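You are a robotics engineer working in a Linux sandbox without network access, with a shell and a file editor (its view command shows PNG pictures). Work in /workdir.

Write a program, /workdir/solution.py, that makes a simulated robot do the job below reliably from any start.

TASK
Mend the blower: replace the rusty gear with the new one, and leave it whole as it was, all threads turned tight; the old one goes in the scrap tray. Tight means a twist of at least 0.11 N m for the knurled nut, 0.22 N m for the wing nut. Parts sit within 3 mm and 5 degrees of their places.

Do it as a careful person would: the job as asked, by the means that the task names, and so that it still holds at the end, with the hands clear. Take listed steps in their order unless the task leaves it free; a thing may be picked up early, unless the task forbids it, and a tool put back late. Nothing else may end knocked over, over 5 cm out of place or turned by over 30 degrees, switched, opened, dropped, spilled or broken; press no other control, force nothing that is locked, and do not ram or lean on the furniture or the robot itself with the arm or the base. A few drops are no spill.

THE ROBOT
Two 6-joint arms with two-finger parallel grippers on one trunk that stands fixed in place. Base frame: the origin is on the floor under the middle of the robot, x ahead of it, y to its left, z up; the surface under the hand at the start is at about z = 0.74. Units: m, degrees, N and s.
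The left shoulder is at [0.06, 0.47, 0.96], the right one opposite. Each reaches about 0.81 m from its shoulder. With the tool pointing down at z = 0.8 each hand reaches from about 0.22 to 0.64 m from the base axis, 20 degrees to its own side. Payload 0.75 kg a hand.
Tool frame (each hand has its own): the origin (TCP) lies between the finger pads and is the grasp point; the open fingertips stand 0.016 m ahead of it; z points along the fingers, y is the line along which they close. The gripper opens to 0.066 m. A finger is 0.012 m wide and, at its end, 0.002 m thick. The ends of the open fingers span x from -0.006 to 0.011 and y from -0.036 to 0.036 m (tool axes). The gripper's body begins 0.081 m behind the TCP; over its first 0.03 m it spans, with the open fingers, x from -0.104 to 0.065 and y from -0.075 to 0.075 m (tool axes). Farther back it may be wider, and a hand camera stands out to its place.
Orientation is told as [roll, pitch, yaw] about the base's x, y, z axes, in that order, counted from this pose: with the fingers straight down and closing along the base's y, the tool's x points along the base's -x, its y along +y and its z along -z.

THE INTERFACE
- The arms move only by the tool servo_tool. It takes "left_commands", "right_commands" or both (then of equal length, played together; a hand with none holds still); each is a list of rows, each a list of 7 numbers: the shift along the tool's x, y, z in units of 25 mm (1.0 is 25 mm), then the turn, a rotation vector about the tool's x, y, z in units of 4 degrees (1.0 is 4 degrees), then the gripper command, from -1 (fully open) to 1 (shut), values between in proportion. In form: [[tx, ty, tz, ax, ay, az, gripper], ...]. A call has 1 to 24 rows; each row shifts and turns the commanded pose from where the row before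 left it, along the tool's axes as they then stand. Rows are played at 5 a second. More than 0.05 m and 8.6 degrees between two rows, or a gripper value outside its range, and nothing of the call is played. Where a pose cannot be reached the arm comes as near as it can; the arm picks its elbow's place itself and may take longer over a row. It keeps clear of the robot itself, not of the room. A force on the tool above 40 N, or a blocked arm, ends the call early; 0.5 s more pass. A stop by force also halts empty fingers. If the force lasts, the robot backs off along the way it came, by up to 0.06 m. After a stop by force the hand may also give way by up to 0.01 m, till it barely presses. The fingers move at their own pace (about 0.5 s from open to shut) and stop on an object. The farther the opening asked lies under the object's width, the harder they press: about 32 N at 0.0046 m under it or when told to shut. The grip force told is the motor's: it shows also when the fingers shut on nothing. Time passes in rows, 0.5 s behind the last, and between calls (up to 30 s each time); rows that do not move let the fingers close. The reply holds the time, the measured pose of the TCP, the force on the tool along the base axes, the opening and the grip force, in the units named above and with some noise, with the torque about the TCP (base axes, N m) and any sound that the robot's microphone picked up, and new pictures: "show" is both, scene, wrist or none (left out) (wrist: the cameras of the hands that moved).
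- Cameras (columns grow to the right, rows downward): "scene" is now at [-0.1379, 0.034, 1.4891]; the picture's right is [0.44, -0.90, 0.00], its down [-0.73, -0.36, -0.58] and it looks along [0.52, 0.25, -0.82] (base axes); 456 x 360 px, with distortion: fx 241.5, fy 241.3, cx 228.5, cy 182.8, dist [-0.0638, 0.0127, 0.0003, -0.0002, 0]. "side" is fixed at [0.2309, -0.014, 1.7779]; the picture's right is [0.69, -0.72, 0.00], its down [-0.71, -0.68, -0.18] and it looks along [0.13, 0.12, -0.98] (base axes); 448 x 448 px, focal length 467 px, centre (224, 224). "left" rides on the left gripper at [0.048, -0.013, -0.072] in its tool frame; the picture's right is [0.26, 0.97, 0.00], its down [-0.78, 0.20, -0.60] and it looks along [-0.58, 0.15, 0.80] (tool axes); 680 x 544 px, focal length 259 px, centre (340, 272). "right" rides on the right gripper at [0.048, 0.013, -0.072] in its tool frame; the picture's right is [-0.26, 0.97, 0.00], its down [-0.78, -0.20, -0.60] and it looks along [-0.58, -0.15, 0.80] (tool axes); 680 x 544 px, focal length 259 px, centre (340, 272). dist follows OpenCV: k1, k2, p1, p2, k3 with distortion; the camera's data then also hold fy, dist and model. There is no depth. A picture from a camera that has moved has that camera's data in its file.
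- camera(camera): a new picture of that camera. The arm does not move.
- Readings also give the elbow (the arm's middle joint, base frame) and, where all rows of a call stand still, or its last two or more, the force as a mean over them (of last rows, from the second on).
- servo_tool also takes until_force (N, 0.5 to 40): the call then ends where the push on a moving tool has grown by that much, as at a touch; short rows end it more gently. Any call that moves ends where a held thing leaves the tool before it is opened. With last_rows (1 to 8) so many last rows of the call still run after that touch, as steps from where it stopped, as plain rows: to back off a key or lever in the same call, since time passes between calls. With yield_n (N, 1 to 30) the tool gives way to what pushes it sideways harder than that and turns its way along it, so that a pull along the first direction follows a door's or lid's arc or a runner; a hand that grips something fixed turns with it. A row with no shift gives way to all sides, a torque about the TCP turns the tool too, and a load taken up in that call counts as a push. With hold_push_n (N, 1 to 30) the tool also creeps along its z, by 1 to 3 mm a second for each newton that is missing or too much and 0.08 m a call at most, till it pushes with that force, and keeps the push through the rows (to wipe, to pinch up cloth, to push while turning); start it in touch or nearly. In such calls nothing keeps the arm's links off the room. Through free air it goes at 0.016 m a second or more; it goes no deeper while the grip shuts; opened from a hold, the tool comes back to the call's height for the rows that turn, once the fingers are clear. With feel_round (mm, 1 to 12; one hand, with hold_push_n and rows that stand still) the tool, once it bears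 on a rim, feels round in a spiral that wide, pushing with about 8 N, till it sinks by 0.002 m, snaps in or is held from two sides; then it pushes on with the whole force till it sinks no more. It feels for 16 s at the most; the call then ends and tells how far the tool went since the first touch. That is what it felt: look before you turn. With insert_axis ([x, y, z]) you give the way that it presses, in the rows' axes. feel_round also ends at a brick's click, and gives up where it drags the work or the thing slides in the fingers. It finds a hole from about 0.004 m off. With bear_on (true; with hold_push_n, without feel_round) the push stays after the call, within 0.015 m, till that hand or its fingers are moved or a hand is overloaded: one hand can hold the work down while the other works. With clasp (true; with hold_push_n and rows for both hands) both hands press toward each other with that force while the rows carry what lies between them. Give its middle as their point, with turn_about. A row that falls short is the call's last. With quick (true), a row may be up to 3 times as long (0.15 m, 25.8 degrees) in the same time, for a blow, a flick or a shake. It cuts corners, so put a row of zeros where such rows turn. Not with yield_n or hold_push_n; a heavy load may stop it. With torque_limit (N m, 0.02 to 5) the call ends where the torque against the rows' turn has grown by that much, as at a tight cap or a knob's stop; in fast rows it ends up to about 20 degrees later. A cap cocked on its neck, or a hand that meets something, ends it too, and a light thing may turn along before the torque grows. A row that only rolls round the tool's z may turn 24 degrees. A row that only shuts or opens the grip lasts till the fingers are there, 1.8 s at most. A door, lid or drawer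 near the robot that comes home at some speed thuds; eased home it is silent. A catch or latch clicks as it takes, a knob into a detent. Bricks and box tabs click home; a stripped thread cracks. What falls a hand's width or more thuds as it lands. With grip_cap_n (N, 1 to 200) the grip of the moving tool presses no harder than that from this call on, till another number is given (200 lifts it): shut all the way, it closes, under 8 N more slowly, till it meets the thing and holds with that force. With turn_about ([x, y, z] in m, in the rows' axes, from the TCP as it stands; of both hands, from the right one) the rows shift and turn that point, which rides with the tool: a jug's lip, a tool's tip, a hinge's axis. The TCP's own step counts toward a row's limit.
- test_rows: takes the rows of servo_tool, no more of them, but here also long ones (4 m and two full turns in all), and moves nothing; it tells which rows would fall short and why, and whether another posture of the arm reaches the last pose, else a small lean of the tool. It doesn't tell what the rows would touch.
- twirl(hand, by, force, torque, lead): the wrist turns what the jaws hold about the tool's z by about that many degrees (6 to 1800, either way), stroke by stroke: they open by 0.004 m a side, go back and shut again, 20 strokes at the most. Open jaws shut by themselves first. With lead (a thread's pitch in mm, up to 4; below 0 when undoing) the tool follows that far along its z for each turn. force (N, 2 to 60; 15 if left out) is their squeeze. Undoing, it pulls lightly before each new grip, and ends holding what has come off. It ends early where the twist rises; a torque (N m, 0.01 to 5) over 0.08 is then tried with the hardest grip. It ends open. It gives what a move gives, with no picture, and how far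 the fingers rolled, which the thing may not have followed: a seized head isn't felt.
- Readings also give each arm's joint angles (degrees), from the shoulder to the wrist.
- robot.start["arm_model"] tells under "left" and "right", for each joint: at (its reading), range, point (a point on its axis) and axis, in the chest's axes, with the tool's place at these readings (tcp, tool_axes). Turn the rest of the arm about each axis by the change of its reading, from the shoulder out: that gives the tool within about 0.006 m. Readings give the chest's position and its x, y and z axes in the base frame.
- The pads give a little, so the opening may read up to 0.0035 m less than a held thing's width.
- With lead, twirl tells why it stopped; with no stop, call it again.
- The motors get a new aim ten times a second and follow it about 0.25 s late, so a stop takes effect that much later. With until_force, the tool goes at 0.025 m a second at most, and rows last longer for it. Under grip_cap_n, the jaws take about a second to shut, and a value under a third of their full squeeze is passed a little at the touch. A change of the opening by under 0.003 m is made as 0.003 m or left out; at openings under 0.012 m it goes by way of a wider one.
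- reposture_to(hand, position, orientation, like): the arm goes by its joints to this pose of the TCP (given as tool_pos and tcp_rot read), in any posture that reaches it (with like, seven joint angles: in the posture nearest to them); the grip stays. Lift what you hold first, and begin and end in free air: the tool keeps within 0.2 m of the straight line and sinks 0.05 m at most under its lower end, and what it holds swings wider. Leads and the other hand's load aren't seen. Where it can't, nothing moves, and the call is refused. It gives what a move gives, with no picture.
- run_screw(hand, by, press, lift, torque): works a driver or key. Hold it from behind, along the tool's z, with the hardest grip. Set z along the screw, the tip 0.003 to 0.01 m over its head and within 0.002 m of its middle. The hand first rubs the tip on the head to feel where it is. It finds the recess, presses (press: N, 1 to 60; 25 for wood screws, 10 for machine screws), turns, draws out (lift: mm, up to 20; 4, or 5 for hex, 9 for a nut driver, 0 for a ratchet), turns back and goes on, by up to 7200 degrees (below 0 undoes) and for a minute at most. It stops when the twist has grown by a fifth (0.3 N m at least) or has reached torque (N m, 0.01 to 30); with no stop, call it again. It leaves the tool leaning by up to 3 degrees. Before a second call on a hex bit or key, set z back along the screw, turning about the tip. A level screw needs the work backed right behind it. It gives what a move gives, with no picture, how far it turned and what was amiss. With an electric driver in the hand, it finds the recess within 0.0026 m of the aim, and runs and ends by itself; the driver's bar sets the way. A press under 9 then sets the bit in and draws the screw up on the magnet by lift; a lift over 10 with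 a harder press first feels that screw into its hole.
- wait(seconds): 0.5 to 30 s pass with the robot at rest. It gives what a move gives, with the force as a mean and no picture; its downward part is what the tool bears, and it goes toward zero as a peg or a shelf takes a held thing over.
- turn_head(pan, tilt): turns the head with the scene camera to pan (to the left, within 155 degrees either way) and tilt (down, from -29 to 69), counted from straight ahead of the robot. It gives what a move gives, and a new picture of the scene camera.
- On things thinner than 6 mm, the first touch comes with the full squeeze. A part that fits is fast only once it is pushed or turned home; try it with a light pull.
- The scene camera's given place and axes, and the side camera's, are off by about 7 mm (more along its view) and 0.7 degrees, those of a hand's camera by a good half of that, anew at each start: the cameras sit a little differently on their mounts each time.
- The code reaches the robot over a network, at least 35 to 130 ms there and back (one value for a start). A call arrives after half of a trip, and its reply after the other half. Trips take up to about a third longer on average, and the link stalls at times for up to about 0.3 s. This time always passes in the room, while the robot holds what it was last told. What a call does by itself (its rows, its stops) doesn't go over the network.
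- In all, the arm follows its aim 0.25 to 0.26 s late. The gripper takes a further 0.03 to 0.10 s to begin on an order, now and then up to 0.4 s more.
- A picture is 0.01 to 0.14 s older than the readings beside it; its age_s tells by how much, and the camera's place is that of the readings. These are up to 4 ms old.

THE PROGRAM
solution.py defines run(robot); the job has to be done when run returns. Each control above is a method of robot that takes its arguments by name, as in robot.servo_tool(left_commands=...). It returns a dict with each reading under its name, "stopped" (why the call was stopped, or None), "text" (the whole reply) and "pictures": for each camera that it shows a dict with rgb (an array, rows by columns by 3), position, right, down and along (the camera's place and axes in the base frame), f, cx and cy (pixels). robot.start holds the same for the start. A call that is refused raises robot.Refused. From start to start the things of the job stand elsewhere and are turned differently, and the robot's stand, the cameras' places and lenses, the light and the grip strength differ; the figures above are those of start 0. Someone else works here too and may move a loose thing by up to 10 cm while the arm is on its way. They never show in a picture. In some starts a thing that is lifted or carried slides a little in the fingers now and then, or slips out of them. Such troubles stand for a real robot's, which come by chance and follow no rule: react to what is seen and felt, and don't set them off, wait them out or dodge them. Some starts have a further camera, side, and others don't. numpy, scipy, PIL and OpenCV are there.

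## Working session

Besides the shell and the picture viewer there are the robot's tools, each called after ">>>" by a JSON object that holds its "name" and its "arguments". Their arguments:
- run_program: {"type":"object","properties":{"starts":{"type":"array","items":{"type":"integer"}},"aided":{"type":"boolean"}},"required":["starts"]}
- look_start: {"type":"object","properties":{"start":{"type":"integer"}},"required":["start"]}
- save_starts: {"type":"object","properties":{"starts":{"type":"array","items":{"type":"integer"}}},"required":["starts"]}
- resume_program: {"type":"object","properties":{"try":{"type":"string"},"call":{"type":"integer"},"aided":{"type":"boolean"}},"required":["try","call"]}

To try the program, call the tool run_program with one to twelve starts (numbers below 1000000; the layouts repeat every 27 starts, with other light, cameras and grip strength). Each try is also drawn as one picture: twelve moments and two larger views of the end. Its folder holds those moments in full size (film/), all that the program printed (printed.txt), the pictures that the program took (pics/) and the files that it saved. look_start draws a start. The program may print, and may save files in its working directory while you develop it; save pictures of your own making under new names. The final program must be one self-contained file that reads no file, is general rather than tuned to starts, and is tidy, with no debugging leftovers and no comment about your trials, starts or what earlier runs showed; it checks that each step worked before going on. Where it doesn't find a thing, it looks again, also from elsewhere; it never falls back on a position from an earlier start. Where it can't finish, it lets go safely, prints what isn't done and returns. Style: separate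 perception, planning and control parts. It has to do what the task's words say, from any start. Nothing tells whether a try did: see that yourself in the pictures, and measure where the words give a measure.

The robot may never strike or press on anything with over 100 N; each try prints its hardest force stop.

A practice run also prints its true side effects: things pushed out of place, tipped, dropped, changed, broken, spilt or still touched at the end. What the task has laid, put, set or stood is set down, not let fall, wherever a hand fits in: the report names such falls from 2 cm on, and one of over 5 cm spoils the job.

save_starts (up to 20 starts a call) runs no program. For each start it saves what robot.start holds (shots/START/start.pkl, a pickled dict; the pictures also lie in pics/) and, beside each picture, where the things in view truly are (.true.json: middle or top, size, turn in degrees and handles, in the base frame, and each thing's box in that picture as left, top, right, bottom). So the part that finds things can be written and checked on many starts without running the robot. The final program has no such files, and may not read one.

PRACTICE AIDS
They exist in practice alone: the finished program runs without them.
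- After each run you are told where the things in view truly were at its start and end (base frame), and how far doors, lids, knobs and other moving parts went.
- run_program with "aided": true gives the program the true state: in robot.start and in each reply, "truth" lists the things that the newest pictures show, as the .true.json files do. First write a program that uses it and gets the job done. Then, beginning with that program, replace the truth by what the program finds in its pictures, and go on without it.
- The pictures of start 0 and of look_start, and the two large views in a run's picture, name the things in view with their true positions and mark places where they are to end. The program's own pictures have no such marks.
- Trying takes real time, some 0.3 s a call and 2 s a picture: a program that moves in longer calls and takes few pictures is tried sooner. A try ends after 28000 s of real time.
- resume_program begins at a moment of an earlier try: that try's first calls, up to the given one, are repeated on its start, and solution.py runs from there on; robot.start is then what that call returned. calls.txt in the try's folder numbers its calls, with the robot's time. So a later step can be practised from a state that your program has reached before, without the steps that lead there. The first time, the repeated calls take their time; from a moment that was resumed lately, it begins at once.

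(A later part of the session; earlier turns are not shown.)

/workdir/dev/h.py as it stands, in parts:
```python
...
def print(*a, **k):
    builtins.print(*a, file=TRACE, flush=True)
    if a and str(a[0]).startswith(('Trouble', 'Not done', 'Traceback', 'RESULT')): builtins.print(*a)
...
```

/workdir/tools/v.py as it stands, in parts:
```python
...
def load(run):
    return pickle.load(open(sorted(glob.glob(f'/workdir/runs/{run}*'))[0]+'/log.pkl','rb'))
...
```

```bash
cd /workdir; sed -n '/unscrew outer/,$p' runs/057_start0/trace.txt | cut -c1-200 | grep -E "unwound|settle|^   \[" | head -30; cat > /tmp/pl.py <<'E'
import pickle,sys,numpy as np
np.set_printoptions(precision=2,suppress=True,linewidth=220)
P=pickle.load(open(f'runs/{sys.argv[1]}/plays.pkl','rb'))
for p in P:
    if int(sys.argv[2])<=p['call']<=int(sys.argv[3]): print(p['call'],p['by'][-4:-2],len(p['aims']),'q',p['q'],'dq',p['q']-p['q0'],'lead',p['aims'][-1]-p['q'],'F',p['force'])
E
python /tmp/pl.py 057_start0 525 565
```

```text
    settle True n=2 miss [ 0.2 -0.3  2.3 -0. ] tool [ 69.6  -0.1 117.4] sw -25 lean 0.7 op 25.9 push 0.4 Tz -0.01
  unwound 160 tool [ 70.5   2.2 123.6] sw 170 lean 0.7 op 25.9 push -0.8 Tz 0.04 z 94.3
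    settle True n=1 miss [-0.3 -0.9  1.7 -0. ] tool [ 69.4   0.6 118.5] sw -46 lean 1.0 op 25.9 push -0.4 Tz 0.00
  unwound 340 tool [ 70.8   3.4 124.8] sw 170 lean 0.8 op 25.9 push -2.5 Tz -0.02 z 94.8
    settle True n=1 miss [-0.5 -0.7  2.9 -0. ] tool [ 69.6   0.8 117.8] sw -46 lean 0.8 op 25.9 push -1.2 Tz -0.05
  unwound 519 tool [ 70.1   2.5 123.1] sw 169 lean 1.0 op 25.9 push -0.9 Tz -0.03 z 95.3
    settle True n=1 miss [-0.4  0.4  1.  -0.1] tool [ 70.5   0.2 120.2] sw -47 lean 0.6 op 25.9 push 1.3 Tz 0.03
  unwound 700 tool [ 71.9   2.6 126. ] sw 169 lean 0.7 op 25.9 push -2.1 Tz 0.00 z 95.9
    settle True n=5 miss [-1.  -0.8 -0.4 -0. ] tool [ 69.8   1.3 122.2] sw -46 lean 0.6 op 25.9 push -5.7 Tz 0.02
  unwound 879 tool [ 70.3   3.1 127.1] sw 169 lean 0.7 op 25.9 push 0.0 Tz -0.03 z 96.5
    settle True n=4 miss [ 0.8  0.  -0.8  0.3] tool [ 69.6  -0.7 123.2] sw -46 lean 1.2 op 25.9 push -4.4 Tz 0.05
  unwound 1059 tool [ 71.    1.5 129.1] sw 169 lean 1.2 op 25.9 push -1.3 Tz -0.04 z 97.0
    settle True n=1 miss [-1.4  0.1 -0.1 -0. ] tool [ 70.7   1.2 123.1] sw -46 lean 0.6 op 25.9 push 0.1 Tz -0.02
  unwound 1240 tool [ 71.7   2.8 129.5] sw 170 lean 0.8 op 25.9 push -1.5 Tz 0.00 z 97.6
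    settle True n=2 miss [-0.  -0.6 -2.6 -0.2] tool [ 69.5   0.3 126.2] sw -46 lean 0.9 op 25.9 push -4.9 Tz 0.00
  unwound 1419 tool [ 69.5   1.9 131.4] sw 169 lean 1.1 op 25.9 push -0.4 Tz -0.07 z 98.2
    settle True n=5 miss [-0.5 -1.   1.3  0.1] tool [ 69.3   0.9 122.9] sw -47 lean 2.4 op 25.9 push -0.3 Tz 0.01
  unwound 1600 tool [ 70.4   2.7 128.4] sw 170 lean 2.4 op 25.9 push -1.4 Tz -0.03 z 98.8
    settle True n=1 miss [-1.1  0.5  0.9 -0.1] tool [ 71.    0.7 123.8] sw -45 lean 0.7 op 25.9 push 0.4 Tz 0.02
  unwound 1779 tool [ 71.9   9.1 130.7] sw 169 lean 0.1 op 26.6 push -1.5 Tz -0.05 z 99.3
    settle True n=0 miss [ 0.1  0.1  0.2 -0. ] tool [ 70.   -0.2 118.6] sw -102 lean 1.0 op 29.5 push -0.1 Tz 0.00
  unwound 1994 tool [ 69.5   0.4 117.5] sw 169 lean 1.7 op 17.6 push -3.2 Tz -0.05 z 100.2
    settle True n=5 miss [-0.6  0.2 -0.1  0.3] tool [ 70.5   0.5 119.8] sw -12 lean 0.9 op 29.5 push -5.8 Tz -0.06
  unwound 2174 tool [ 69.5   0.6 125.6] sw 169 lean 1.7 op 15.1 push 3.9 Tz -0.06 z 100.8
525 ['stroke', 'approach_nut'] 3 q [ 37.85  42.83  58.33  -3.76  80.49 150.6 ] dq [ 0.67 -1.15 -0.39  0.01  2.28  0.94] lead [ 0.2  -3.78  1.57  0.04 -0.9  -0.07] F [ 6.1 -4.1 -3.4]
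526 ['stroke', 'approach_nut'] 9 q [ 37.87  42.18  59.    -3.58  80.27 -45.88] dq [   0.02   -0.66    0.67    0.18   -0.21 -196.48] lead [ 0.18 -3.12  0.9  -0.14 -0.69 -0.88] F [ 13.9 -10.9  -0.1]
528 ['stroke', 'approach_nut'] 3 q [  37.87   42.18   58.96   -3.49   80.24 -102.39] dq [  0.     0.01  -0.04   0.1   -0.03 -56.52] lead [ 0.18 -3.13  0.94 -0.23 -0.66 -0.67] F [ 6.4 -6.  -2.9]
530 ['approach_nut', 'lower'] 3 q [  37.86   42.96   60.02   -3.5    79.2  -102.7 ] dq [-0.01  0.78  1.06 -0.01 -1.04 -0.3 ] lead [ 0.16 -0.8   1.19 -0.22 -1.03 -0.37] F [ 3.6 -1.4  4.1]
531 ['approach_nut', 'lower'] 1 q [  37.84   43.53   60.54   -3.45   77.81 -102.97] dq [-0.02  0.56  0.52  0.04 -1.39 -0.27] lead [ 0.17 -0.99  1.3  -0.27 -1.13 -0.1 ] F [ 3.1 -2.4  3.7]
532 ['approach_nut', 'lower'] 1 q [  37.85   43.83   60.58   -3.47   77.58 -102.53] dq [ 0.01  0.3   0.05 -0.01 -0.23  0.43] lead [ 0.16 -1.11  1.53 -0.25 -1.54 -0.12] F [0.3 0.9 3.7]
533 ['approach_nut', 'lower'] 1 q [  37.87   44.1    60.91   -3.53   76.77 -102.46] dq [ 0.02  0.27  0.33 -0.06 -0.81  0.08] lead [ 0.13 -1.23  1.4  -0.19 -1.26 -0.19] F [ 4.  -3.4  3.4]
534 ['stroke', 'close_on'] 2 q [  37.88   44.13   61.28   -3.52   76.27 -102.52] dq [ 0.01  0.03  0.37  0.01 -0.51 -0.06] lead [ 0.12 -1.26  1.03 -0.2  -0.75 -0.13] F [-6.2  4.6 -0.5]
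535 ['unscrew', 'stroke'] 1 q [  37.9    44.57   60.46   -3.52   77.17 -102.44] dq [ 0.01  0.44 -0.83 -0.    0.91  0.09] lead [-0.02 -1.92  0.5   0.   -0.86 -0.11] F [-11.    8.5  -7.6]
536 ['stroke', 'turn_nut'] 12 q [ 37.71  44.61  60.18  -3.31  77.59 169.17] dq [ -0.19   0.04  -0.28   0.2    0.42 271.6 ] lead [ 0.17 -1.96  0.78 -0.2  -1.28  0.83] F [-9.9  8.6 -2.9]
537 ['stroke', 'approach_nut'] 2 q [ 37.68  44.64  59.94  -3.25  77.64 169.72] dq [-0.03  0.03 -0.24  0.06  0.05  0.55] lead [ 0.2  -1.99  1.02 -0.27 -1.32  0.28] F [-7.9  7.  -1.5]
538 ['stroke', 'approach_nut'] 4 q [ 37.59  42.46  58.7   -3.51  80.51 170.01] dq [-0.08 -2.18 -1.24 -0.26  2.87  0.3 ] lead [ 0.32 -3.48  0.71 -0.32 -0.8   0.03] F [ 0.5 -0.1 -5.4]
539 ['stroke', 'approach_nut'] 8 q [ 37.67  42.13  58.34  -3.56  80.68 -11.62] dq [   0.07   -0.34   -0.36   -0.05    0.17 -181.63] lead [ 0.24 -3.14  1.07 -0.26 -0.96 -0.59] F [ 8.5 -6.1 -1. ]
541 ['approach_nut', 'lower'] 3 q [ 37.89  43.15  59.69  -3.68  79.59 -12.  ] dq [ 0.22  1.02  1.35 -0.11 -1.08 -0.38] lead [ 0.21 -1.01  1.23 -0.15 -0.95 -0.21] F [ 3.1 -2.2  3.7]
542 ['approach_nut', 'lower'] 1 q [ 37.91  43.87  59.9   -3.66  78.7  -11.33] dq [ 0.02  0.72  0.21  0.02 -0.89  0.67] lead [ 0.22 -1.38  1.62 -0.17 -1.52  0.01] F [ 2.  -0.9  2.8]
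543 ['approach_nut', 'lower'] 1 q [ 37.91  43.85  60.21  -3.65  77.92 -10.99] dq [-0.   -0.02  0.31  0.01 -0.77  0.34] lead [ 0.22 -1.19  1.56 -0.17 -1.49 -0.33] F [0.6 0.  3.3]
544 ['approach_nut', 'lower'] 1 q [ 37.98  44.2   60.14  -3.7   77.84 -11.09] dq [ 0.08  0.35 -0.07 -0.05 -0.09 -0.1 ] lead [ 0.14 -1.39  1.85 -0.13 -1.82 -0.72] F [-1.9  1.9  2.7]
545 ['approach_nut', 'lower'] 1 q [ 37.97  44.18  61.18  -3.68  76.48 -11.63] dq [-0.02 -0.02  1.05  0.02 -1.36 -0.54] lead [-0.14 -1.24  0.98 -0.15 -0.8  -0.57] F [-2.   0.9  1. ]
546 ['approach_nut', 'settle'] 2 q [ 37.85  44.21  61.1   -3.7   78.04 -12.02] dq [-0.11  0.03 -0.08 -0.03  1.56 -0.39] lead [-0.08 -2.56  0.82 -0.12 -1.   -0.18] F [ 0.1 -0.2 -2.8]
547 ['approach_nut', 'settle'] 1 q [ 37.83  44.19  60.68  -3.65  77.78 -12.05] dq [-0.03 -0.02 -0.43  0.05 -0.26 -0.03] lead [ 0.18 -2.74  1.04 -0.18 -1.47 -0.15] F [-4.5  3.3 -3. ]
548 ['approach_nut', 'settle'] 1 q [ 37.88  44.09  60.78  -3.72  76.63 -11.92] dq [ 0.05 -0.09  0.11 -0.07 -1.15  0.13] lead [ 0.21 -2.65  0.94 -0.11 -0.85 -0.28] F [ 9.4 -7.  -1. ]
549 ['approach_nut', 'settle'] 1 q [ 37.86  44.14  60.69  -3.64  76.8  -11.97] dq [-0.02  0.04 -0.1   0.08  0.17 -0.05] lead [ 0.28 -2.69  1.03 -0.19 -0.81 -0.23] F [ 0.5  0.5 -3.2]
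550 ['approach_nut', 'settle'] 1 q [ 37.87  44.14  60.62  -3.66  76.95 -12.06] dq [ 0.01  0.01 -0.07 -0.02  0.15 -0.09] lead [ 0.3  -2.69  1.1  -0.17 -0.79 -0.14] F [-4.6  3.3 -4.2]
551 ['stroke', 'close_on'] 2 q [ 37.87  44.08  60.65  -3.66  76.98 -12.07] dq [-0.   -0.06  0.03  0.    0.03 -0.  ] lead [ 0.3  -2.63  1.07 -0.17 -0.82 -0.14] F [-5.3  6.  -0.6]
552 ['unscrew', 'stroke'] 1 q [ 37.76  44.12  59.91  -3.37  77.84 -12.19] dq [-0.11  0.04 -0.74  0.29  0.85 -0.12] lead [ 0.1  -1.53  0.41 -0.29 -0.8   0.09] F [-16.8  11.5  -4.3]
553 ['stroke', 'turn_nut'] 8 q [ 37.7   44.15  59.49  -3.39  78.73 169.31] dq [ -0.05   0.02  -0.42  -0.02   0.9  181.5 ] lead [ 0.16 -1.55  0.84 -0.27 -1.7   0.69] F [-11.3   7.3   4. ]
554 ['unscrew', 'lift'] 1 q [ 37.69  44.08  59.62  -3.36  78.6  169.6 ] dq [-0.01 -0.07  0.13  0.03 -0.14  0.29] lead [ 0.17 -1.57  0.58 -0.3  -1.35  0.4 ] F [ 0.8 -0.5  6.4]
555 ['unscrew', 'lift'] 1 q [ 37.71  44.13  59.51  -3.39  78.74 169.42] dq [ 0.02  0.05 -0.11 -0.03  0.15 -0.19] lead [ 0.15 -1.71  0.56 -0.27 -1.27 -0.31] F [-12.1   8.8  -0.6]
556 ['unscrew', 'lift'] 1 q [ 37.72  44.11  59.46  -3.39  78.8  169.32] dq [ 0.01 -0.01 -0.05 -0.    0.06 -0.09] lead [ 0.14 -1.78  0.48 -0.27 -1.13 -0.22] F [-19.1  13.5  -4.2]
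557 ['unscrew', 'lift'] 1 q [ 37.74  44.09  59.32  -3.39  78.96 169.33] dq [ 0.02 -0.02 -0.13  0.    0.16  0.01] lead [ 0.1  -1.85  0.49 -0.27 -1.07 -0.23] F [-17.4  12.9  -5.2]
558 ['unscrew', 'lift'] 1 q [ 37.71  44.17  59.14  -3.32  79.16 169.08] dq [-0.03  0.09 -0.18  0.07  0.2  -0.25] lead [-0.1  -2.02  0.53 -0.34 -1.04  0.02] F [-15.7  11.   -4.9]
559 ['unscrew', 'lift'] 1 q [ 37.64  44.01  58.76  -3.14  79.32 168.96] dq [-0.08 -0.16 -0.38  0.18  0.16 -0.12] lead [-0.06 -1.95  0.78 -0.52 -0.97  0.14] F [-10.9   7.   -4.1]
560 ['unscrew', 'lift'] 1 q [ 37.62  43.95  58.82  -3.13  79.33 169.05] dq [-0.01 -0.06  0.06  0.    0.01  0.09] lead [-0.12 -1.97  0.58 -0.53 -0.46  0.05] F [-6.1  3.4 -3.1]
561 ['unscrew', 'lift'] 1 q [ 37.61  44.06  58.48  -3.07  79.78 169.1 ] dq [-0.01  0.11 -0.34  0.07  0.45  0.06] lead [-0.13 -2.17  0.78 -0.59 -0.43 -0.  ] F [-5.4  1.7 -3.8]
562 ['unscrew', 'lift'] 1 q [ 37.43  43.96  58.62  -3.    79.96 169.1 ] dq [-0.18 -0.11  0.14  0.06  0.18 -0.  ] lead [ 0.01 -2.14  0.49 -0.66 -0.17 -0.  ] F [-1.9  0.7 -3.3]
563 ['unscrew', 'lift'] 1 q [ 37.41  44.01  58.42  -3.18  80.48 169.09] dq [-0.02  0.05 -0.2  -0.18  0.52 -0.01] lead [ 0.21 -2.29  0.54 -0.48 -0.46  0.01] F [-3.8  1.7 -3.2]
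564 ['unscrew', 'lift'] 1 q [ 37.4   44.07  57.68  -3.19  81.25 169.04] dq [-0.01  0.06 -0.74 -0.01  0.77 -0.05] lead [ 0.43 -2.44  1.14 -0.47 -1.21  0.06] F [-7.7  6.6 -3.9]
565 ['unscrew', 'check_hold'] 2 q [ 37.4   44.02  57.71  -3.17  81.19 169.04] dq [ 0.   -0.06  0.02  0.02 -0.07  0.  ] lead [ 0.43 -2.38  1.11 -0.49 -1.15  0.06] F [-6.9  6.  -3.7]
```

```bash
cd /workdir; cat > /tmp/pl2.py <<'E'
import pickle,sys,numpy as np,glob
np.set_printoptions(precision=2,suppress=True,linewidth=220)
for run in sys.argv[1:]:
    P=pickle.load(open(f'runs/{run}/plays.pkl','rb')); print(run)
    for i in range(0,len(P),25):
        Q=P[i:i+25]; L=np.array([p['aims'][-1]-p['q'] for p in Q if p['ok']])
        print(Q[0]['call'],Q[0]['side'],'q',np.median([p['q'] for p in Q],0)[:5].round(),'lo',np.percentile(L,10,0)[:5],'hi',np.percentile(L,90,0)[:5],[ (p['call'],p['by'][-3]) for p in Q if not p['ok']])
E
python /tmp/pl2.py 057_start0; grep -E "^   \[" runs/057_start0/trace.txt | cut -c1-220
```

```text
057_start0
4 left q [32. 22. 93. -4. 65.] lo [-0.06 -1.98 -0.7  -0.17 -0.18] hi [ 0.1  -0.13  0.09  0.1   0.15] []
37 left q [32. 21. 93. -4. 65.] lo [-0.07 -2.09 -0.54 -0.11 -0.04] hi [ 0.21 -1.12 -0.27  0.08  0.16] []
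66 left q [31. 21. 93. -3. 65.] lo [-0.12 -2.16 -0.68 -0.15 -0.21] hi [ 0.18 -1.15 -0.28  0.01  0.36] []
92 left q [ 8. 32. 73. -4. 76.] lo [-0.16 -2.49 -1.32 -0.12 -0.38] hi [ 0.04 -0.12  0.27  0.14  0.49] []
125 left q [ -6.  37. 109.  37.  65.] lo [-0.12 -2.59 -0.77 -0.09 -0.31] hi [ 0.25 -0.37  0.24  0.18  0.4 ] []
156 left q [32. 22. 93. -4. 66.] lo [-0.02 -2.59 -0.92 -0.12 -0.23] hi [ 0.27 -0.1  -0.05  0.12  0.74] []
184 left q [ 28.  18. 103.  -4.  60.] lo [-0.05 -2.49 -0.7  -0.18  0.14] hi [ 0.15 -0.34 -0.11  0.07  0.41] []
215 left q [ 28.  18. 105.  -3.  57.] lo [ 0.   -2.22 -0.88 -0.24 -0.03] hi [ 0.2  -0.48 -0.09 -0.    0.67] []
244 left q [ 28.  18. 105.  -3.  58.] lo [ 0.02 -2.18 -0.91 -0.22  0.08] hi [ 0.17 -0.74 -0.17  0.03  0.62] []
272 left q [ 28.  18. 105.  -4.  58.] lo [-0.14 -2.09 -0.55 -0.19 -0.2 ] hi [ 0.18 -0.43  0.22  0.05  0.23] []
300 left q [ 28.  19. 104.  -3.  58.] lo [-0.18 -2.5  -0.79 -0.19  0.06] hi [ 0.2  -0.78 -0.2   0.02  0.74] []
327 left q [21. 36. 68. -4. 81.] lo [-0.23 -3.06 -0.63 -0.13 -0.43] hi [ 0.08 -0.49  0.61  0.09  0.47] []
367 left q [ 40.  19. 134. -34.  21.] lo [-0.27 -1.97 -0.4  -2.12 -0.9 ] hi [0.09 0.07 0.58 0.12 0.03] []
400 left q [ 4. 42. 78. -4. 79.] lo [-0.18 -2.39 -0.52 -0.14 -0.97] hi [ 0.24 -0.16  0.91  0.17  0.22] []
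430 left q [38. 44. 60. -4. 77.] lo [ 0.04 -3.3   0.74 -0.26 -1.26] hi [ 0.3  -1.2   1.49  0.05 -0.69] []
458 left q [38. 44. 60. -4. 78.] lo [ 0.04 -3.29  0.49 -0.25 -1.29] hi [ 0.3  -1.13  1.23 -0.05 -0.63] []
485 left q [38. 44. 59. -4. 78.] lo [ 0.05 -3.43  0.68 -0.29 -1.34] hi [ 0.31 -1.01  1.65 -0.09 -0.77] []
513 left q [38. 44. 59. -4. 79.] lo [ 0.12 -3.35  0.79 -0.3  -1.36] hi [ 0.43 -1.05  1.62  0.1  -0.74] []
542 left q [38. 44. 60. -3. 79.] lo [-0.11 -2.67  0.49 -0.53 -1.51] hi [ 0.31 -1.38  1.39 -0.13 -0.46] []
567 left q [21. 36. 67. -4. 82.] lo [-0.1  -3.51  0.22 -0.27 -1.07] hi [ 0.33 -0.79  1.49 -0.02 -0.31] []
609 left q [25. 32. 72. -4. 78.] lo [-0.05 -3.52  0.18 -0.33 -1.24] hi [ 0.61 -0.99  1.79  0.05 -0.19] []
648 left q [50. 27. 68. -2. 82.] lo [-0.6  -2.43 -1.29 -0.12 -0.76] hi [ 0.01 -0.02  0.42  0.16  0.47] []
689 right q [49. -1. 96. -2. 74.] lo [-0.33 -2.57 -1.21 -0.2  -0.68] hi [0.21 0.2  0.46 0.01 0.65] []
726 right q [  4.  -4. 125.  -2.  62.] lo [-0.33 -1.83 -1.24 -0.15 -0.45] hi [0.17 0.11 0.31 0.21 0.65] []
   [98]  ['heard: thud']
   [323]  ['heard: thud']
```

```bash
cd /workdir; cat src/30_kin.py src/40_plan.py
```

```text
class Chain:
    """An arm's six joints as the robot's model tells them."""

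    JOINTS = [0, 1, 3, 4, 5, 6]

    def __init__(self, start, side):
        model, chest = start['arm_model'][side], np.asarray(start['chest position'], float)
        self.zero = np.array(model['at'], float)[self.JOINTS]
        self.limits = np.array(model['range'], float)[self.JOINTS]
        self.points = (np.array(model['point'], float)[self.JOINTS] + chest) * 1000
        self.axes = unit(np.array(model['axis'], float)[self.JOINTS])
        self.crosses = np.array([np.cross(np.eye(3), axis) for axis in self.axes])
        self.tool = pose((np.asarray(model['tcp']) + chest) * 1000,
                         Rotation.from_matrix(np.array(model['tool_axes']).T).as_matrix())
        self.shoulder, self.roll_sign = self.points[1], np.sign(self.axes[5] @ self.tool[:3, 2])
        self.wrist = apply(inverse(self.tool), self.points[4])
        self.span = norm(self.points[2] - self.shoulder) + norm(self.points[4] - self.points[2])

    def motion(self, joints, tip=np.eye(4)):
        """The pose of the tool (or of a tip that rides on it), and the nudge that a degree of each joint gives it."""
        frame, axes, points = np.eye(4), [], []
        for axis, point, cross, angle in zip(self.axes, self.points, self.crosses, np.radians(joints - self.zero)):
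            axes.append(frame[:3, :3] @ axis)
            points.append(apply(frame, point))
            rotation = np.eye(3) + math.sin(angle) * cross + (1 - math.cos(angle)) * cross @ cross
            frame = frame @ pose(point - rotation @ point, rotation)
        frame = frame @ self.tool @ tip
        return frame, np.vstack([np.radians(np.cross(axes, frame[:3, 3] - points)).T, np.transpose(axes)])

    def forward(self, joints):
        return self.motion(joints)[0]

    def guess(self, tool):
        """Joint angles from which the search for a pose ends in the usual posture."""
        return np.array([self.axes[0, 2] * self.bearing(tool[:3, 3]), 20, 80, 0, 60, -self.roll_sign * self.swivel(tool)])

    def solve(self, target, seed):
        joints = np.array(seed, float)
        for _ in range(40):
            frame, slopes = self.motion(joints)
            step = np.linalg.solve(slopes.T @ slopes + 1e-4 * np.eye(6), slopes.T @ difference(target, frame))
            joints += step * min(1.0, 15 / max(np.abs(step).max(), 1e-9))
            if np.abs(step).max() < 1e-3:
                break
        return joints

    def bearing(self, points):
        offset = np.asarray(points)[..., :2] - self.shoulder[:2]
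        return np.degrees(np.arctan2(offset[..., 1], offset[..., 0]))

    def distance(self, points):
        return np.linalg.norm(np.asarray(points)[..., :2] - self.shoulder[:2], axis=-1)

    def swivel(self, tool):
        """About how far the wrist is rolled at this pose, counter-clockwise from above."""
        return wrap(heading_of(tool) - self.bearing(tool[:3, 3]))

    def strain(self, tool):
        """How awkward a leaning pose is, with the rise from it; infinite if it is beyond the joints."""
        strain = 0.0
        for frame in (tool, raised(tool, TABLE_TOP + 230 - tool[2, 3])):
            if norm(apply(frame, self.wrist) - self.shoulder) > self.span - 16:
                return math.inf
            joints = self.solve(frame, self.guess(frame))
            if (np.abs(joints - self.limits.mean(axis=1)) > np.ptp(self.limits, axis=1) / 2 - 7).any() \
                    or joints[4] < 15 or abs(joints[3]) > 80:
                return math.inf
            strain = max(strain, (30 - joints[4]) / 2, (abs(joints[3]) - 55) / 4)
        return strain

    def reachable(self, tool, tip=np.eye(4)):
        """The pose, leaned about its tip as little as keeps the elbow a little bent."""
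        axis = unit(np.cross(tool[:3, 3] - self.shoulder, UP))
        for angle in np.arange(0, 50, 0.2):
            leaning = nudged(tool @ tip, np.r_[0, 0, 0, axis * angle]) @ inverse(tip)
            if norm(apply(leaning, self.wrist) - self.shoulder) <= self.span - 16:
                break
        return leaning


class Calibration:
    """Learns from sightings of the housing where an arm's tool and camera truly are (a Kalman filter)."""

    OFFSET, SAG, LOCAL, MOUNT, HOUSING = slice(0, 6), slice(6, 8), slice(8, 14), slice(14, 20), slice(20, 26)
    LOCAL_SPREAD = np.array([0.1, 0.12, 0.15, 0.25, 0.25, 0.25])

    def __init__(self, chain, mount, housing):
        self.chain, self.told_mount, self.first_housing = chain, mount, housing
        self.state, self.last_joints = np.zeros(26), None
        self.covariance = np.diag(np.r_[1.5, 1.5, 1.5, 4, 3, 3, 0.7, 0.7, self.LOCAL_SPREAD,
                                        4, 4, 4, 0.4, 0.4, 0.4, 30, 30, 1, 0.02, 0.02, 8] ** 2)

    @property
    def mount(self):
        return nudged(self.told_mount, self.state[self.MOUNT])

    @property
    def housing(self):
        return nudged(self.first_housing, self.state[self.HOUSING])

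    def offsets(self, joints, state=None):
        state = self.state if state is None else state
        upper, fore = math.sin(math.radians(joints[1] + 11)), math.cos(math.radians(joints[1] + joints[2] - 90))
        offsets = state[self.OFFSET] + state[self.LOCAL]
        offsets[1:3] += state[self.SAG] * (0.6 * upper + 0.5 * fore - 0.7, fore - 1.0)
        return offsets

    def tool(self, joints, state=None):
        return self.chain.forward(joints + self.offsets(joints, state))

    def joints_for(self, tool, seed):
        true_joints = self.chain.solve(tool, seed + self.offsets(seed))
        return true_joints - self.offsets(true_joints - self.offsets(seed))

    def housing_in_camera(self, joints, state):
        camera = self.tool(joints, state) @ nudged(self.told_mount, state[self.MOUNT])
        return inverse(camera) @ nudged(self.first_housing, state[self.HOUSING])

    def slopes(self, predict, state):
        here = predict(state)
        return here, np.array([difference(predict(state + step), here) for step in np.eye(26) * 0.01]).T * 100

    def moved_to(self, joints):
        """Forgets the errors that belong to the posture just left."""
        if self.last_joints is not None:
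            kept = np.ones(26)
            kept[self.LOCAL] = math.exp(-norm((joints - self.last_joints) / (25, 25, 40, 30, 30, 120)) - 0.03)
            self.state *= kept
            self.covariance *= np.outer(kept, kept)
            self.covariance[self.LOCAL, self.LOCAL] += np.diag(self.LOCAL_SPREAD ** 2 * (1 - kept[self.LOCAL] ** 2))
        self.last_joints = joints

    def doubted(self, doubt):
        """The covariance if the housing may have slid by so many millimetres."""
        return self.covariance + np.diag(np.r_[np.zeros(20), doubt, doubt, 0, 0, 0, doubt / 2] ** 2)

    def expect_housing(self, joints, doubt):
        """Where the housing should appear from these joint readings, and the covariance of that."""
        expected, slopes = self.slopes(lambda state: self.housing_in_camera(joints, state), self.state)
        return expected, slopes @ self.doubted(doubt) @ slopes.T

    def update(self, predict, fit):
        state, prior = self.state, np.linalg.inv(self.covariance)
        for _ in range(3):
            expected, slopes = self.slopes(predict, state)
            information = prior + slopes.T @ fit.information @ slopes
            pull = slopes.T @ fit.information @ difference(fit.pose, expected) - prior @ (state - self.state)
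            state = state + np.linalg.solve(information, pull)
        self.state, self.covariance = state, np.linalg.inv(information)

    def saw_housing(self, joints, fit, doubt):
        self.covariance = self.doubted(doubt)
        self.update(lambda state: self.housing_in_camera(joints, state), fit)

    def saw_fingers(self, fit):
        self.update(lambda state: inverse(nudged(self.told_mount, state[self.MOUNT])), fit)


# ======================================================================================
# Planning
# ======================================================================================

SWIVEL_LIMIT = 170.0
UPRIGHT_REACH, FAR_REACH, DECK_EDGE = 595.0, 650.0, 200.0
SEARCH_OFFSETS = np.vstack([(0, 0), ring(0.6, 4), ring(1.0, 4, start=45)])


def choose_arm(arms, housing, part):
    """The arm that does a part: the one nearest to the blower, unless the part's seat is too far for it."""
    main = min(arms, key=lambda arm: arm.chain.distance(housing[:3, 3]))
    if part.seat is None and part.place is None:
        return main
    point = part.place[:3, 3] if part.seat is None else apply(housing, part.seat[:3, 3])
    return min(arms, key=lambda arm: max(arm.chain.distance(point), UPRIGHT_REACH) - 10 * (arm is main))


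def lies_in_tray(part, tray):
    return bool((np.abs(apply(inverse(tray.place), part.place[:3, 3])[:2]) < (45, 25)).all())


def obstacle_points(calibration, parts, table, but=None):
    bodies = [(HOUSING, calibration.housing)] + [(part.shape, part.frame(calibration)) for part in parts
                                                 if part is not but and part.place is not None and not part.holder]
    return np.vstack([apply(frame, np.vstack([shape.points[::3], shape.corners[::3]])) for shape, frame in bodies]
                     + [table.leaflet_points()])


def off_pads(points):
    """How far points (in the tool's frame) lie outside the fingers' outline, as seen along the jaws; below 0 inside."""
    x, back = points[:, 0], FINGERTIP - points[:, 2]
    return np.max([-2 - 0.35 * back - x, x - 7.9 - 0.21 * back, -back, back - 51], axis=0)


def finger_room(points, inner, outer):
    """The least distance of points (in the tool's frame) from the fingers, as these go from one opening to another."""
    y, back = np.abs(points[:, 1]), FINGERTIP - points[:, 2]
    return float(np.max([off_pads(points), inner / 2 - y, y - outer / 2 - 1.9 - 0.42 * back], axis=0).min(initial=100))


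def clearance(tool, gap, obstacles):
    """The least distance between the gripper and the obstacle points, but for those on the tool's axis or at its tips."""
    boxes = np.array([[(-30, gap / 2 + 5, -81), (24, gap / 2 + 28, -35)],
                      [(24, 0, -110), (75, 40, -58)], [(-104, 0, -250), (65, 75, -81)]])
    points = apply(inverse(tool), obstacles)
    points = points[(points[:, 2] < 10) & (np.abs(np.linalg.norm(points[:, :2], axis=1) - 100) < 86)]
    points[:, 1] = np.abs(points[:, 1])
    outside = np.maximum(np.maximum(boxes[:, 0] - points[:, None], points[:, None] - boxes[:, 1]), 0)
    return float(np.linalg.norm(outside, axis=2).min(initial=finger_room(points, gap, gap)))


def merit(arm, tool, gap, obstacles):
    """How well a pose suits an arm: room round the gripper, little rolling, and level jaws where it must lean."""
    swivel, leaning = arm.chain.swivel(tool), arm.chain.reachable(tool)
    slant = math.degrees(math.asin(abs(leaning[2, 1])))
    return min(clearance(leaning, gap, obstacles), 20) - 0.015 * abs(swivel - arm.swivel) - slant \
        - 100 * (abs(swivel) > SWIVEL_LIMIT - 6)


def grip_pose(part, frame, heading):
    """The tool's pose for gripping a part that lies at this pose; flat sides set the heading up to a half turn."""
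    if part.period >= 180:
        heading += wrap(yaw_of(frame) - heading, 180)
    return tool_at(apply(frame, (0, 0, part.grip.z)), heading)


def choose_grip(arm, part, obstacles):
    """The heading to grip a part with, such that it can also be put on its seat."""
    frame, seat = part.frame(arm.calibration), arm.calibration.housing @ part.seat

    def worth(angle):
        value = merit(arm, grip_pose(part, frame, yaw_of(frame) + angle), part.grip.gap, obstacles)
        if part.period == 360:
            at_seat = arm.chain.swivel(grip_pose(part, seat, yaw_of(seat) + angle))
            value -= 100 * (abs(at_seat) > SWIVEL_LIMIT - 6)
        return value

    return yaw_of(frame) + max(range(0, 360, 180 if part.period >= 180 else 15), key=worth)


def choose_yaw(arm, part, frame, obstacles):
    """Of the poses that equal this one for the held part, the one that suits the arm best."""
    frames = [frame @ upright(0, 0, 0, yaw) for yaw in range(0, 360, part.period or 15)]
    return max(frames, key=lambda option: merit(arm, option @ inverse(part.place), part.grip.gap, obstacles))


def ground_room(tool, gap, floor):
    """How far the fingertips stay above the floor (a height for each point), and the rest of the gripper beyond a margin."""
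    corners = [(-2, gap / 2 + 2, FINGERTIP), (7.9, gap / 2 + 2, FINGERTIP), (-104, 75, -81), (65, 75, -81), (75, 40, -58)]
    points = apply(tool, np.vstack([corners, np.multiply(corners, (1, -1, 1))]))
    return float((points[:, 2] - floor(points) - np.tile([0, 0, 10, 10, 6], 2)).min())


def stance(part, place):
    """The tool's pose over the origin at which a part, held at this place, stands as upright as the gripper can lean."""
    top = TOOL_DOWN @ place[:3, 2]
    for lean in np.linspace(min(tilt_of(TOOL_DOWN @ place[:3, :3]), 48), 0, 13):
        tool = part.resting(turn(unit(np.cross(top, UP)) * lean) @ TOOL_DOWN @ place[:3, :3]) @ inverse(place)
        if abs(tool[2, 1]) < 0.42 and ground_room(tool, FULL_OPENING, lambda _: 0.0) > -3:
            break
    return tool


def holds_of(part):
    """A tipped part's holds in the base frame, each with what speaks against it; the last ones just span it."""
    for spin in range(0, 360, part.period if part.period > 90 else 15):
        frame = part.place @ upright(0, 0, 0, spin)
        for point, line, width in part.holds:
            if abs((line := frame[:3, :3] @ line)[2]) < 0.6:
                yield Hold(apply(frame, point), line, width), 50 * abs(line[2]) + 0.3 * norm(point - part.middle)
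    corners, middle = apply(part.place, part.shape.corners), apply(part.place, part.middle)
    for line in at_height(ring(1, 18)[:9], 0):
        along = (corners - middle) @ line
        point = np.r_[(middle + line * (along.min() + along.max()) / 2)[:2], corners[:, 2].min() + 4]
        if np.ptp(along) < FULL_OPENING - 8:
            yield Hold(point, line, np.ptp(along)), 70


# The tool's pose for taking a tipped part, the point of the part that it pinches, and the opening to come with.
Pinch = namedtuple('Pinch', 'tool point gap')


def approaches(part, tried):
    """The ways to come at a tipped part with level jaws, cheapest first: cost, the tool's pose and the hold."""
    options = []
    for (hold, cost), half_turn, lean in product(holds_of(part), (-90, 90), range(-45, 46, 9)):
        heading = math.degrees(math.atan2(hold.line[1], hold.line[0])) + half_turn
        axes = tool_at((0, 0, 0), heading)[:3, :3] @ turn((0, lean, 0))
        tool = pose(hold.point - axes @ (3, 0, FINGERTIP - 5), axes)
        place = inverse(tool) @ part.place
        cost += max(tilt_of(stance(part, place) @ place) - 12, 0) + 0.2 * abs(lean)
        options.append((cost + 20 * sum(norm(difference(tool, other)) < 20 for other in tried), tool, hold))
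    return sorted(options, key=lambda option: option[0])


def choose_pinch(arm, part, obstacles, tried):
    """The way to take a tipped part from which it is best stood up, unlike the tool's poses tried before; None if there is none."""
    own = apply(part.place, np.vstack([part.shape.points, part.shape.corners])[::2])
    near = np.vstack([own, obstacles[np.linalg.norm(obstacles[:, :2] - own[:, :2].mean(axis=0), axis=1) < part.radius + 70]])
    passed = np.vstack([near - UP * height for height in (0, 4, 8, 13, 19, 26, 35, 45)])
    around = np.vstack([obstacles[::2] - UP * height for height in (0, 30, 60)])
    floor, least, best = partial(ground, housing=arm.calibration.housing), math.inf, None
    for cost, first, hold in approaches(part, tried):
        if cost >= least or (cost := cost + arm.chain.strain(first)) >= least:
            continue
        ends = hold.point + np.outer((-0.5, 0.5), hold.line) * hold.width
        for aside, deeper, gap in product((0, -3, 3), (0, 3, 8), (min(hold.width + 16, FULL_OPENING), FULL_OPENING)):
            tool = first @ pose((aside, 0, deeper))
            tool = raised(tool, max(1 - ground_room(tool, gap, floor), 0))
            bite = -off_pads(apply(inverse(tool), ends)).max()
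            if bite < -0.5:
                continue
            beside = apply(inverse(tool), near)
            beside = beside[np.abs(beside[:, 1]) > hold.width / 2 + 1.5]
            room = min(finger_room(beside, 0, gap), finger_room(apply(inverse(tool), passed), gap, gap))
            total = cost + 5 * max(4 - room, 0) + 3 * max(6 - bite, 0) + gap / 20
            if room > 0.5 and total < least and clearance(tool, gap, around) > 0.5:
                least, best = total, Pinch(tool, apply(inverse(part.place), hold.point), gap)
    return best


def spare_room(table, room, part, middles, yaws):
    """The gap that would be left round a part with its middle at each of these places on the table."""
    length, radius = np.ptp(part.shape.corners[:, :2], axis=0) / 2
    spine = np.linspace(radius - length, length - radius, 2 + int(max(length - radius, 0) / 7))
    along = np.stack([np.cos(np.radians(yaws)), np.sin(np.radians(yaws))], axis=-1)
    return room[table.cells(middles[:, None, :2] + spine[:, None] * along[:, None])].min(axis=1) - radius


def choose_parking(arm, taker, part, table, obstacles):
    """A pose on the bare table for the held part, if possible one from where the taker (an arm) can pick it up."""
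    room, tool = table.room(obstacles), stance(part, part.place)
    spots = table.points[(room.ravel() > 20) & (table.points[:, 0] > DECK_EDGE + 100)]
    seat = apply(arm.calibration.housing, part.seat[:3, 3])
    cost = np.linalg.norm(spots[:, :2] - seat[:2], axis=1) / 100
    for chain in (arm.chain, taker.chain):
        distance = chain.distance(spots)
        cost += np.maximum(np.abs(distance - 390) - 70, 0) / 80 + np.maximum(distance - 580, 0) / 8
    options = []
    for swivel in range(-150, 151, 30):
        headings = arm.chain.bearing(spots) + swivel
        spare = spare_room(table, room, part, spots, headings + yaw_of(tool @ part.place))
        slant = np.maximum(arm.chain.distance(spots) - 580, 0) * abs(math.sin(math.radians(swivel)))
        total = cost + np.maximum(45 - spare, 0) / 5 + abs(swivel - arm.swivel) / 200 + slant / 10 + 0.5 * (abs(swivel) > 120)
        fits = (spare > 12) & (arm.chain.distance(spots) < 615)
        options += zip(total[fits], spots[fits], headings[fits])
    for _, spot, heading in sorted(options, key=lambda option: option[0])[:1500]:
        there = upright(*spot, heading) @ tool
        if tilt_of(tool) > 170 or arm.chain.strain(there) < 4:
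            if clearance(arm.chain.reachable(there), FULL_OPENING if part.tipped else part.grip.gap, obstacles) > 15:
                return there @ part.place
    return None


def lookouts(chain):
    """Poses from which a hand camera sees the arm's side of the table."""
    side = np.sign(chain.shoulder[1])
    return [tool_at((x, side * y, 1050), side * heading)
            for x, y, heading in ((300, 420, 0), (300, 200, -10), (400, 400, -80), (400, 300, 80), (450, 560, -60))]


def vantage(chain, point, height, swivel=0.0):
    """A pose at that height from which the hand camera sees a point, as near over it as the arm easily gets."""
    bearing, distance = chain.bearing(point), np.clip(chain.distance(point) - 20, 240, 560 - 0.3 * height)
    position = chain.shoulder[:2] + distance * np.array([math.cos(math.radians(bearing)), math.sin(math.radians(bearing))])
    return tool_at((*position, TABLE_TOP + height), bearing + swivel)


def shows_well(tool, point):
    """Whether a point lies in the hand camera's picture and not behind a finger."""
    x, y, z = apply(inverse(tool), point)
    return -0.45 * z < x < 0.45 * z and (abs(y) < 0.2 * z or x > 0.05 * z)
```

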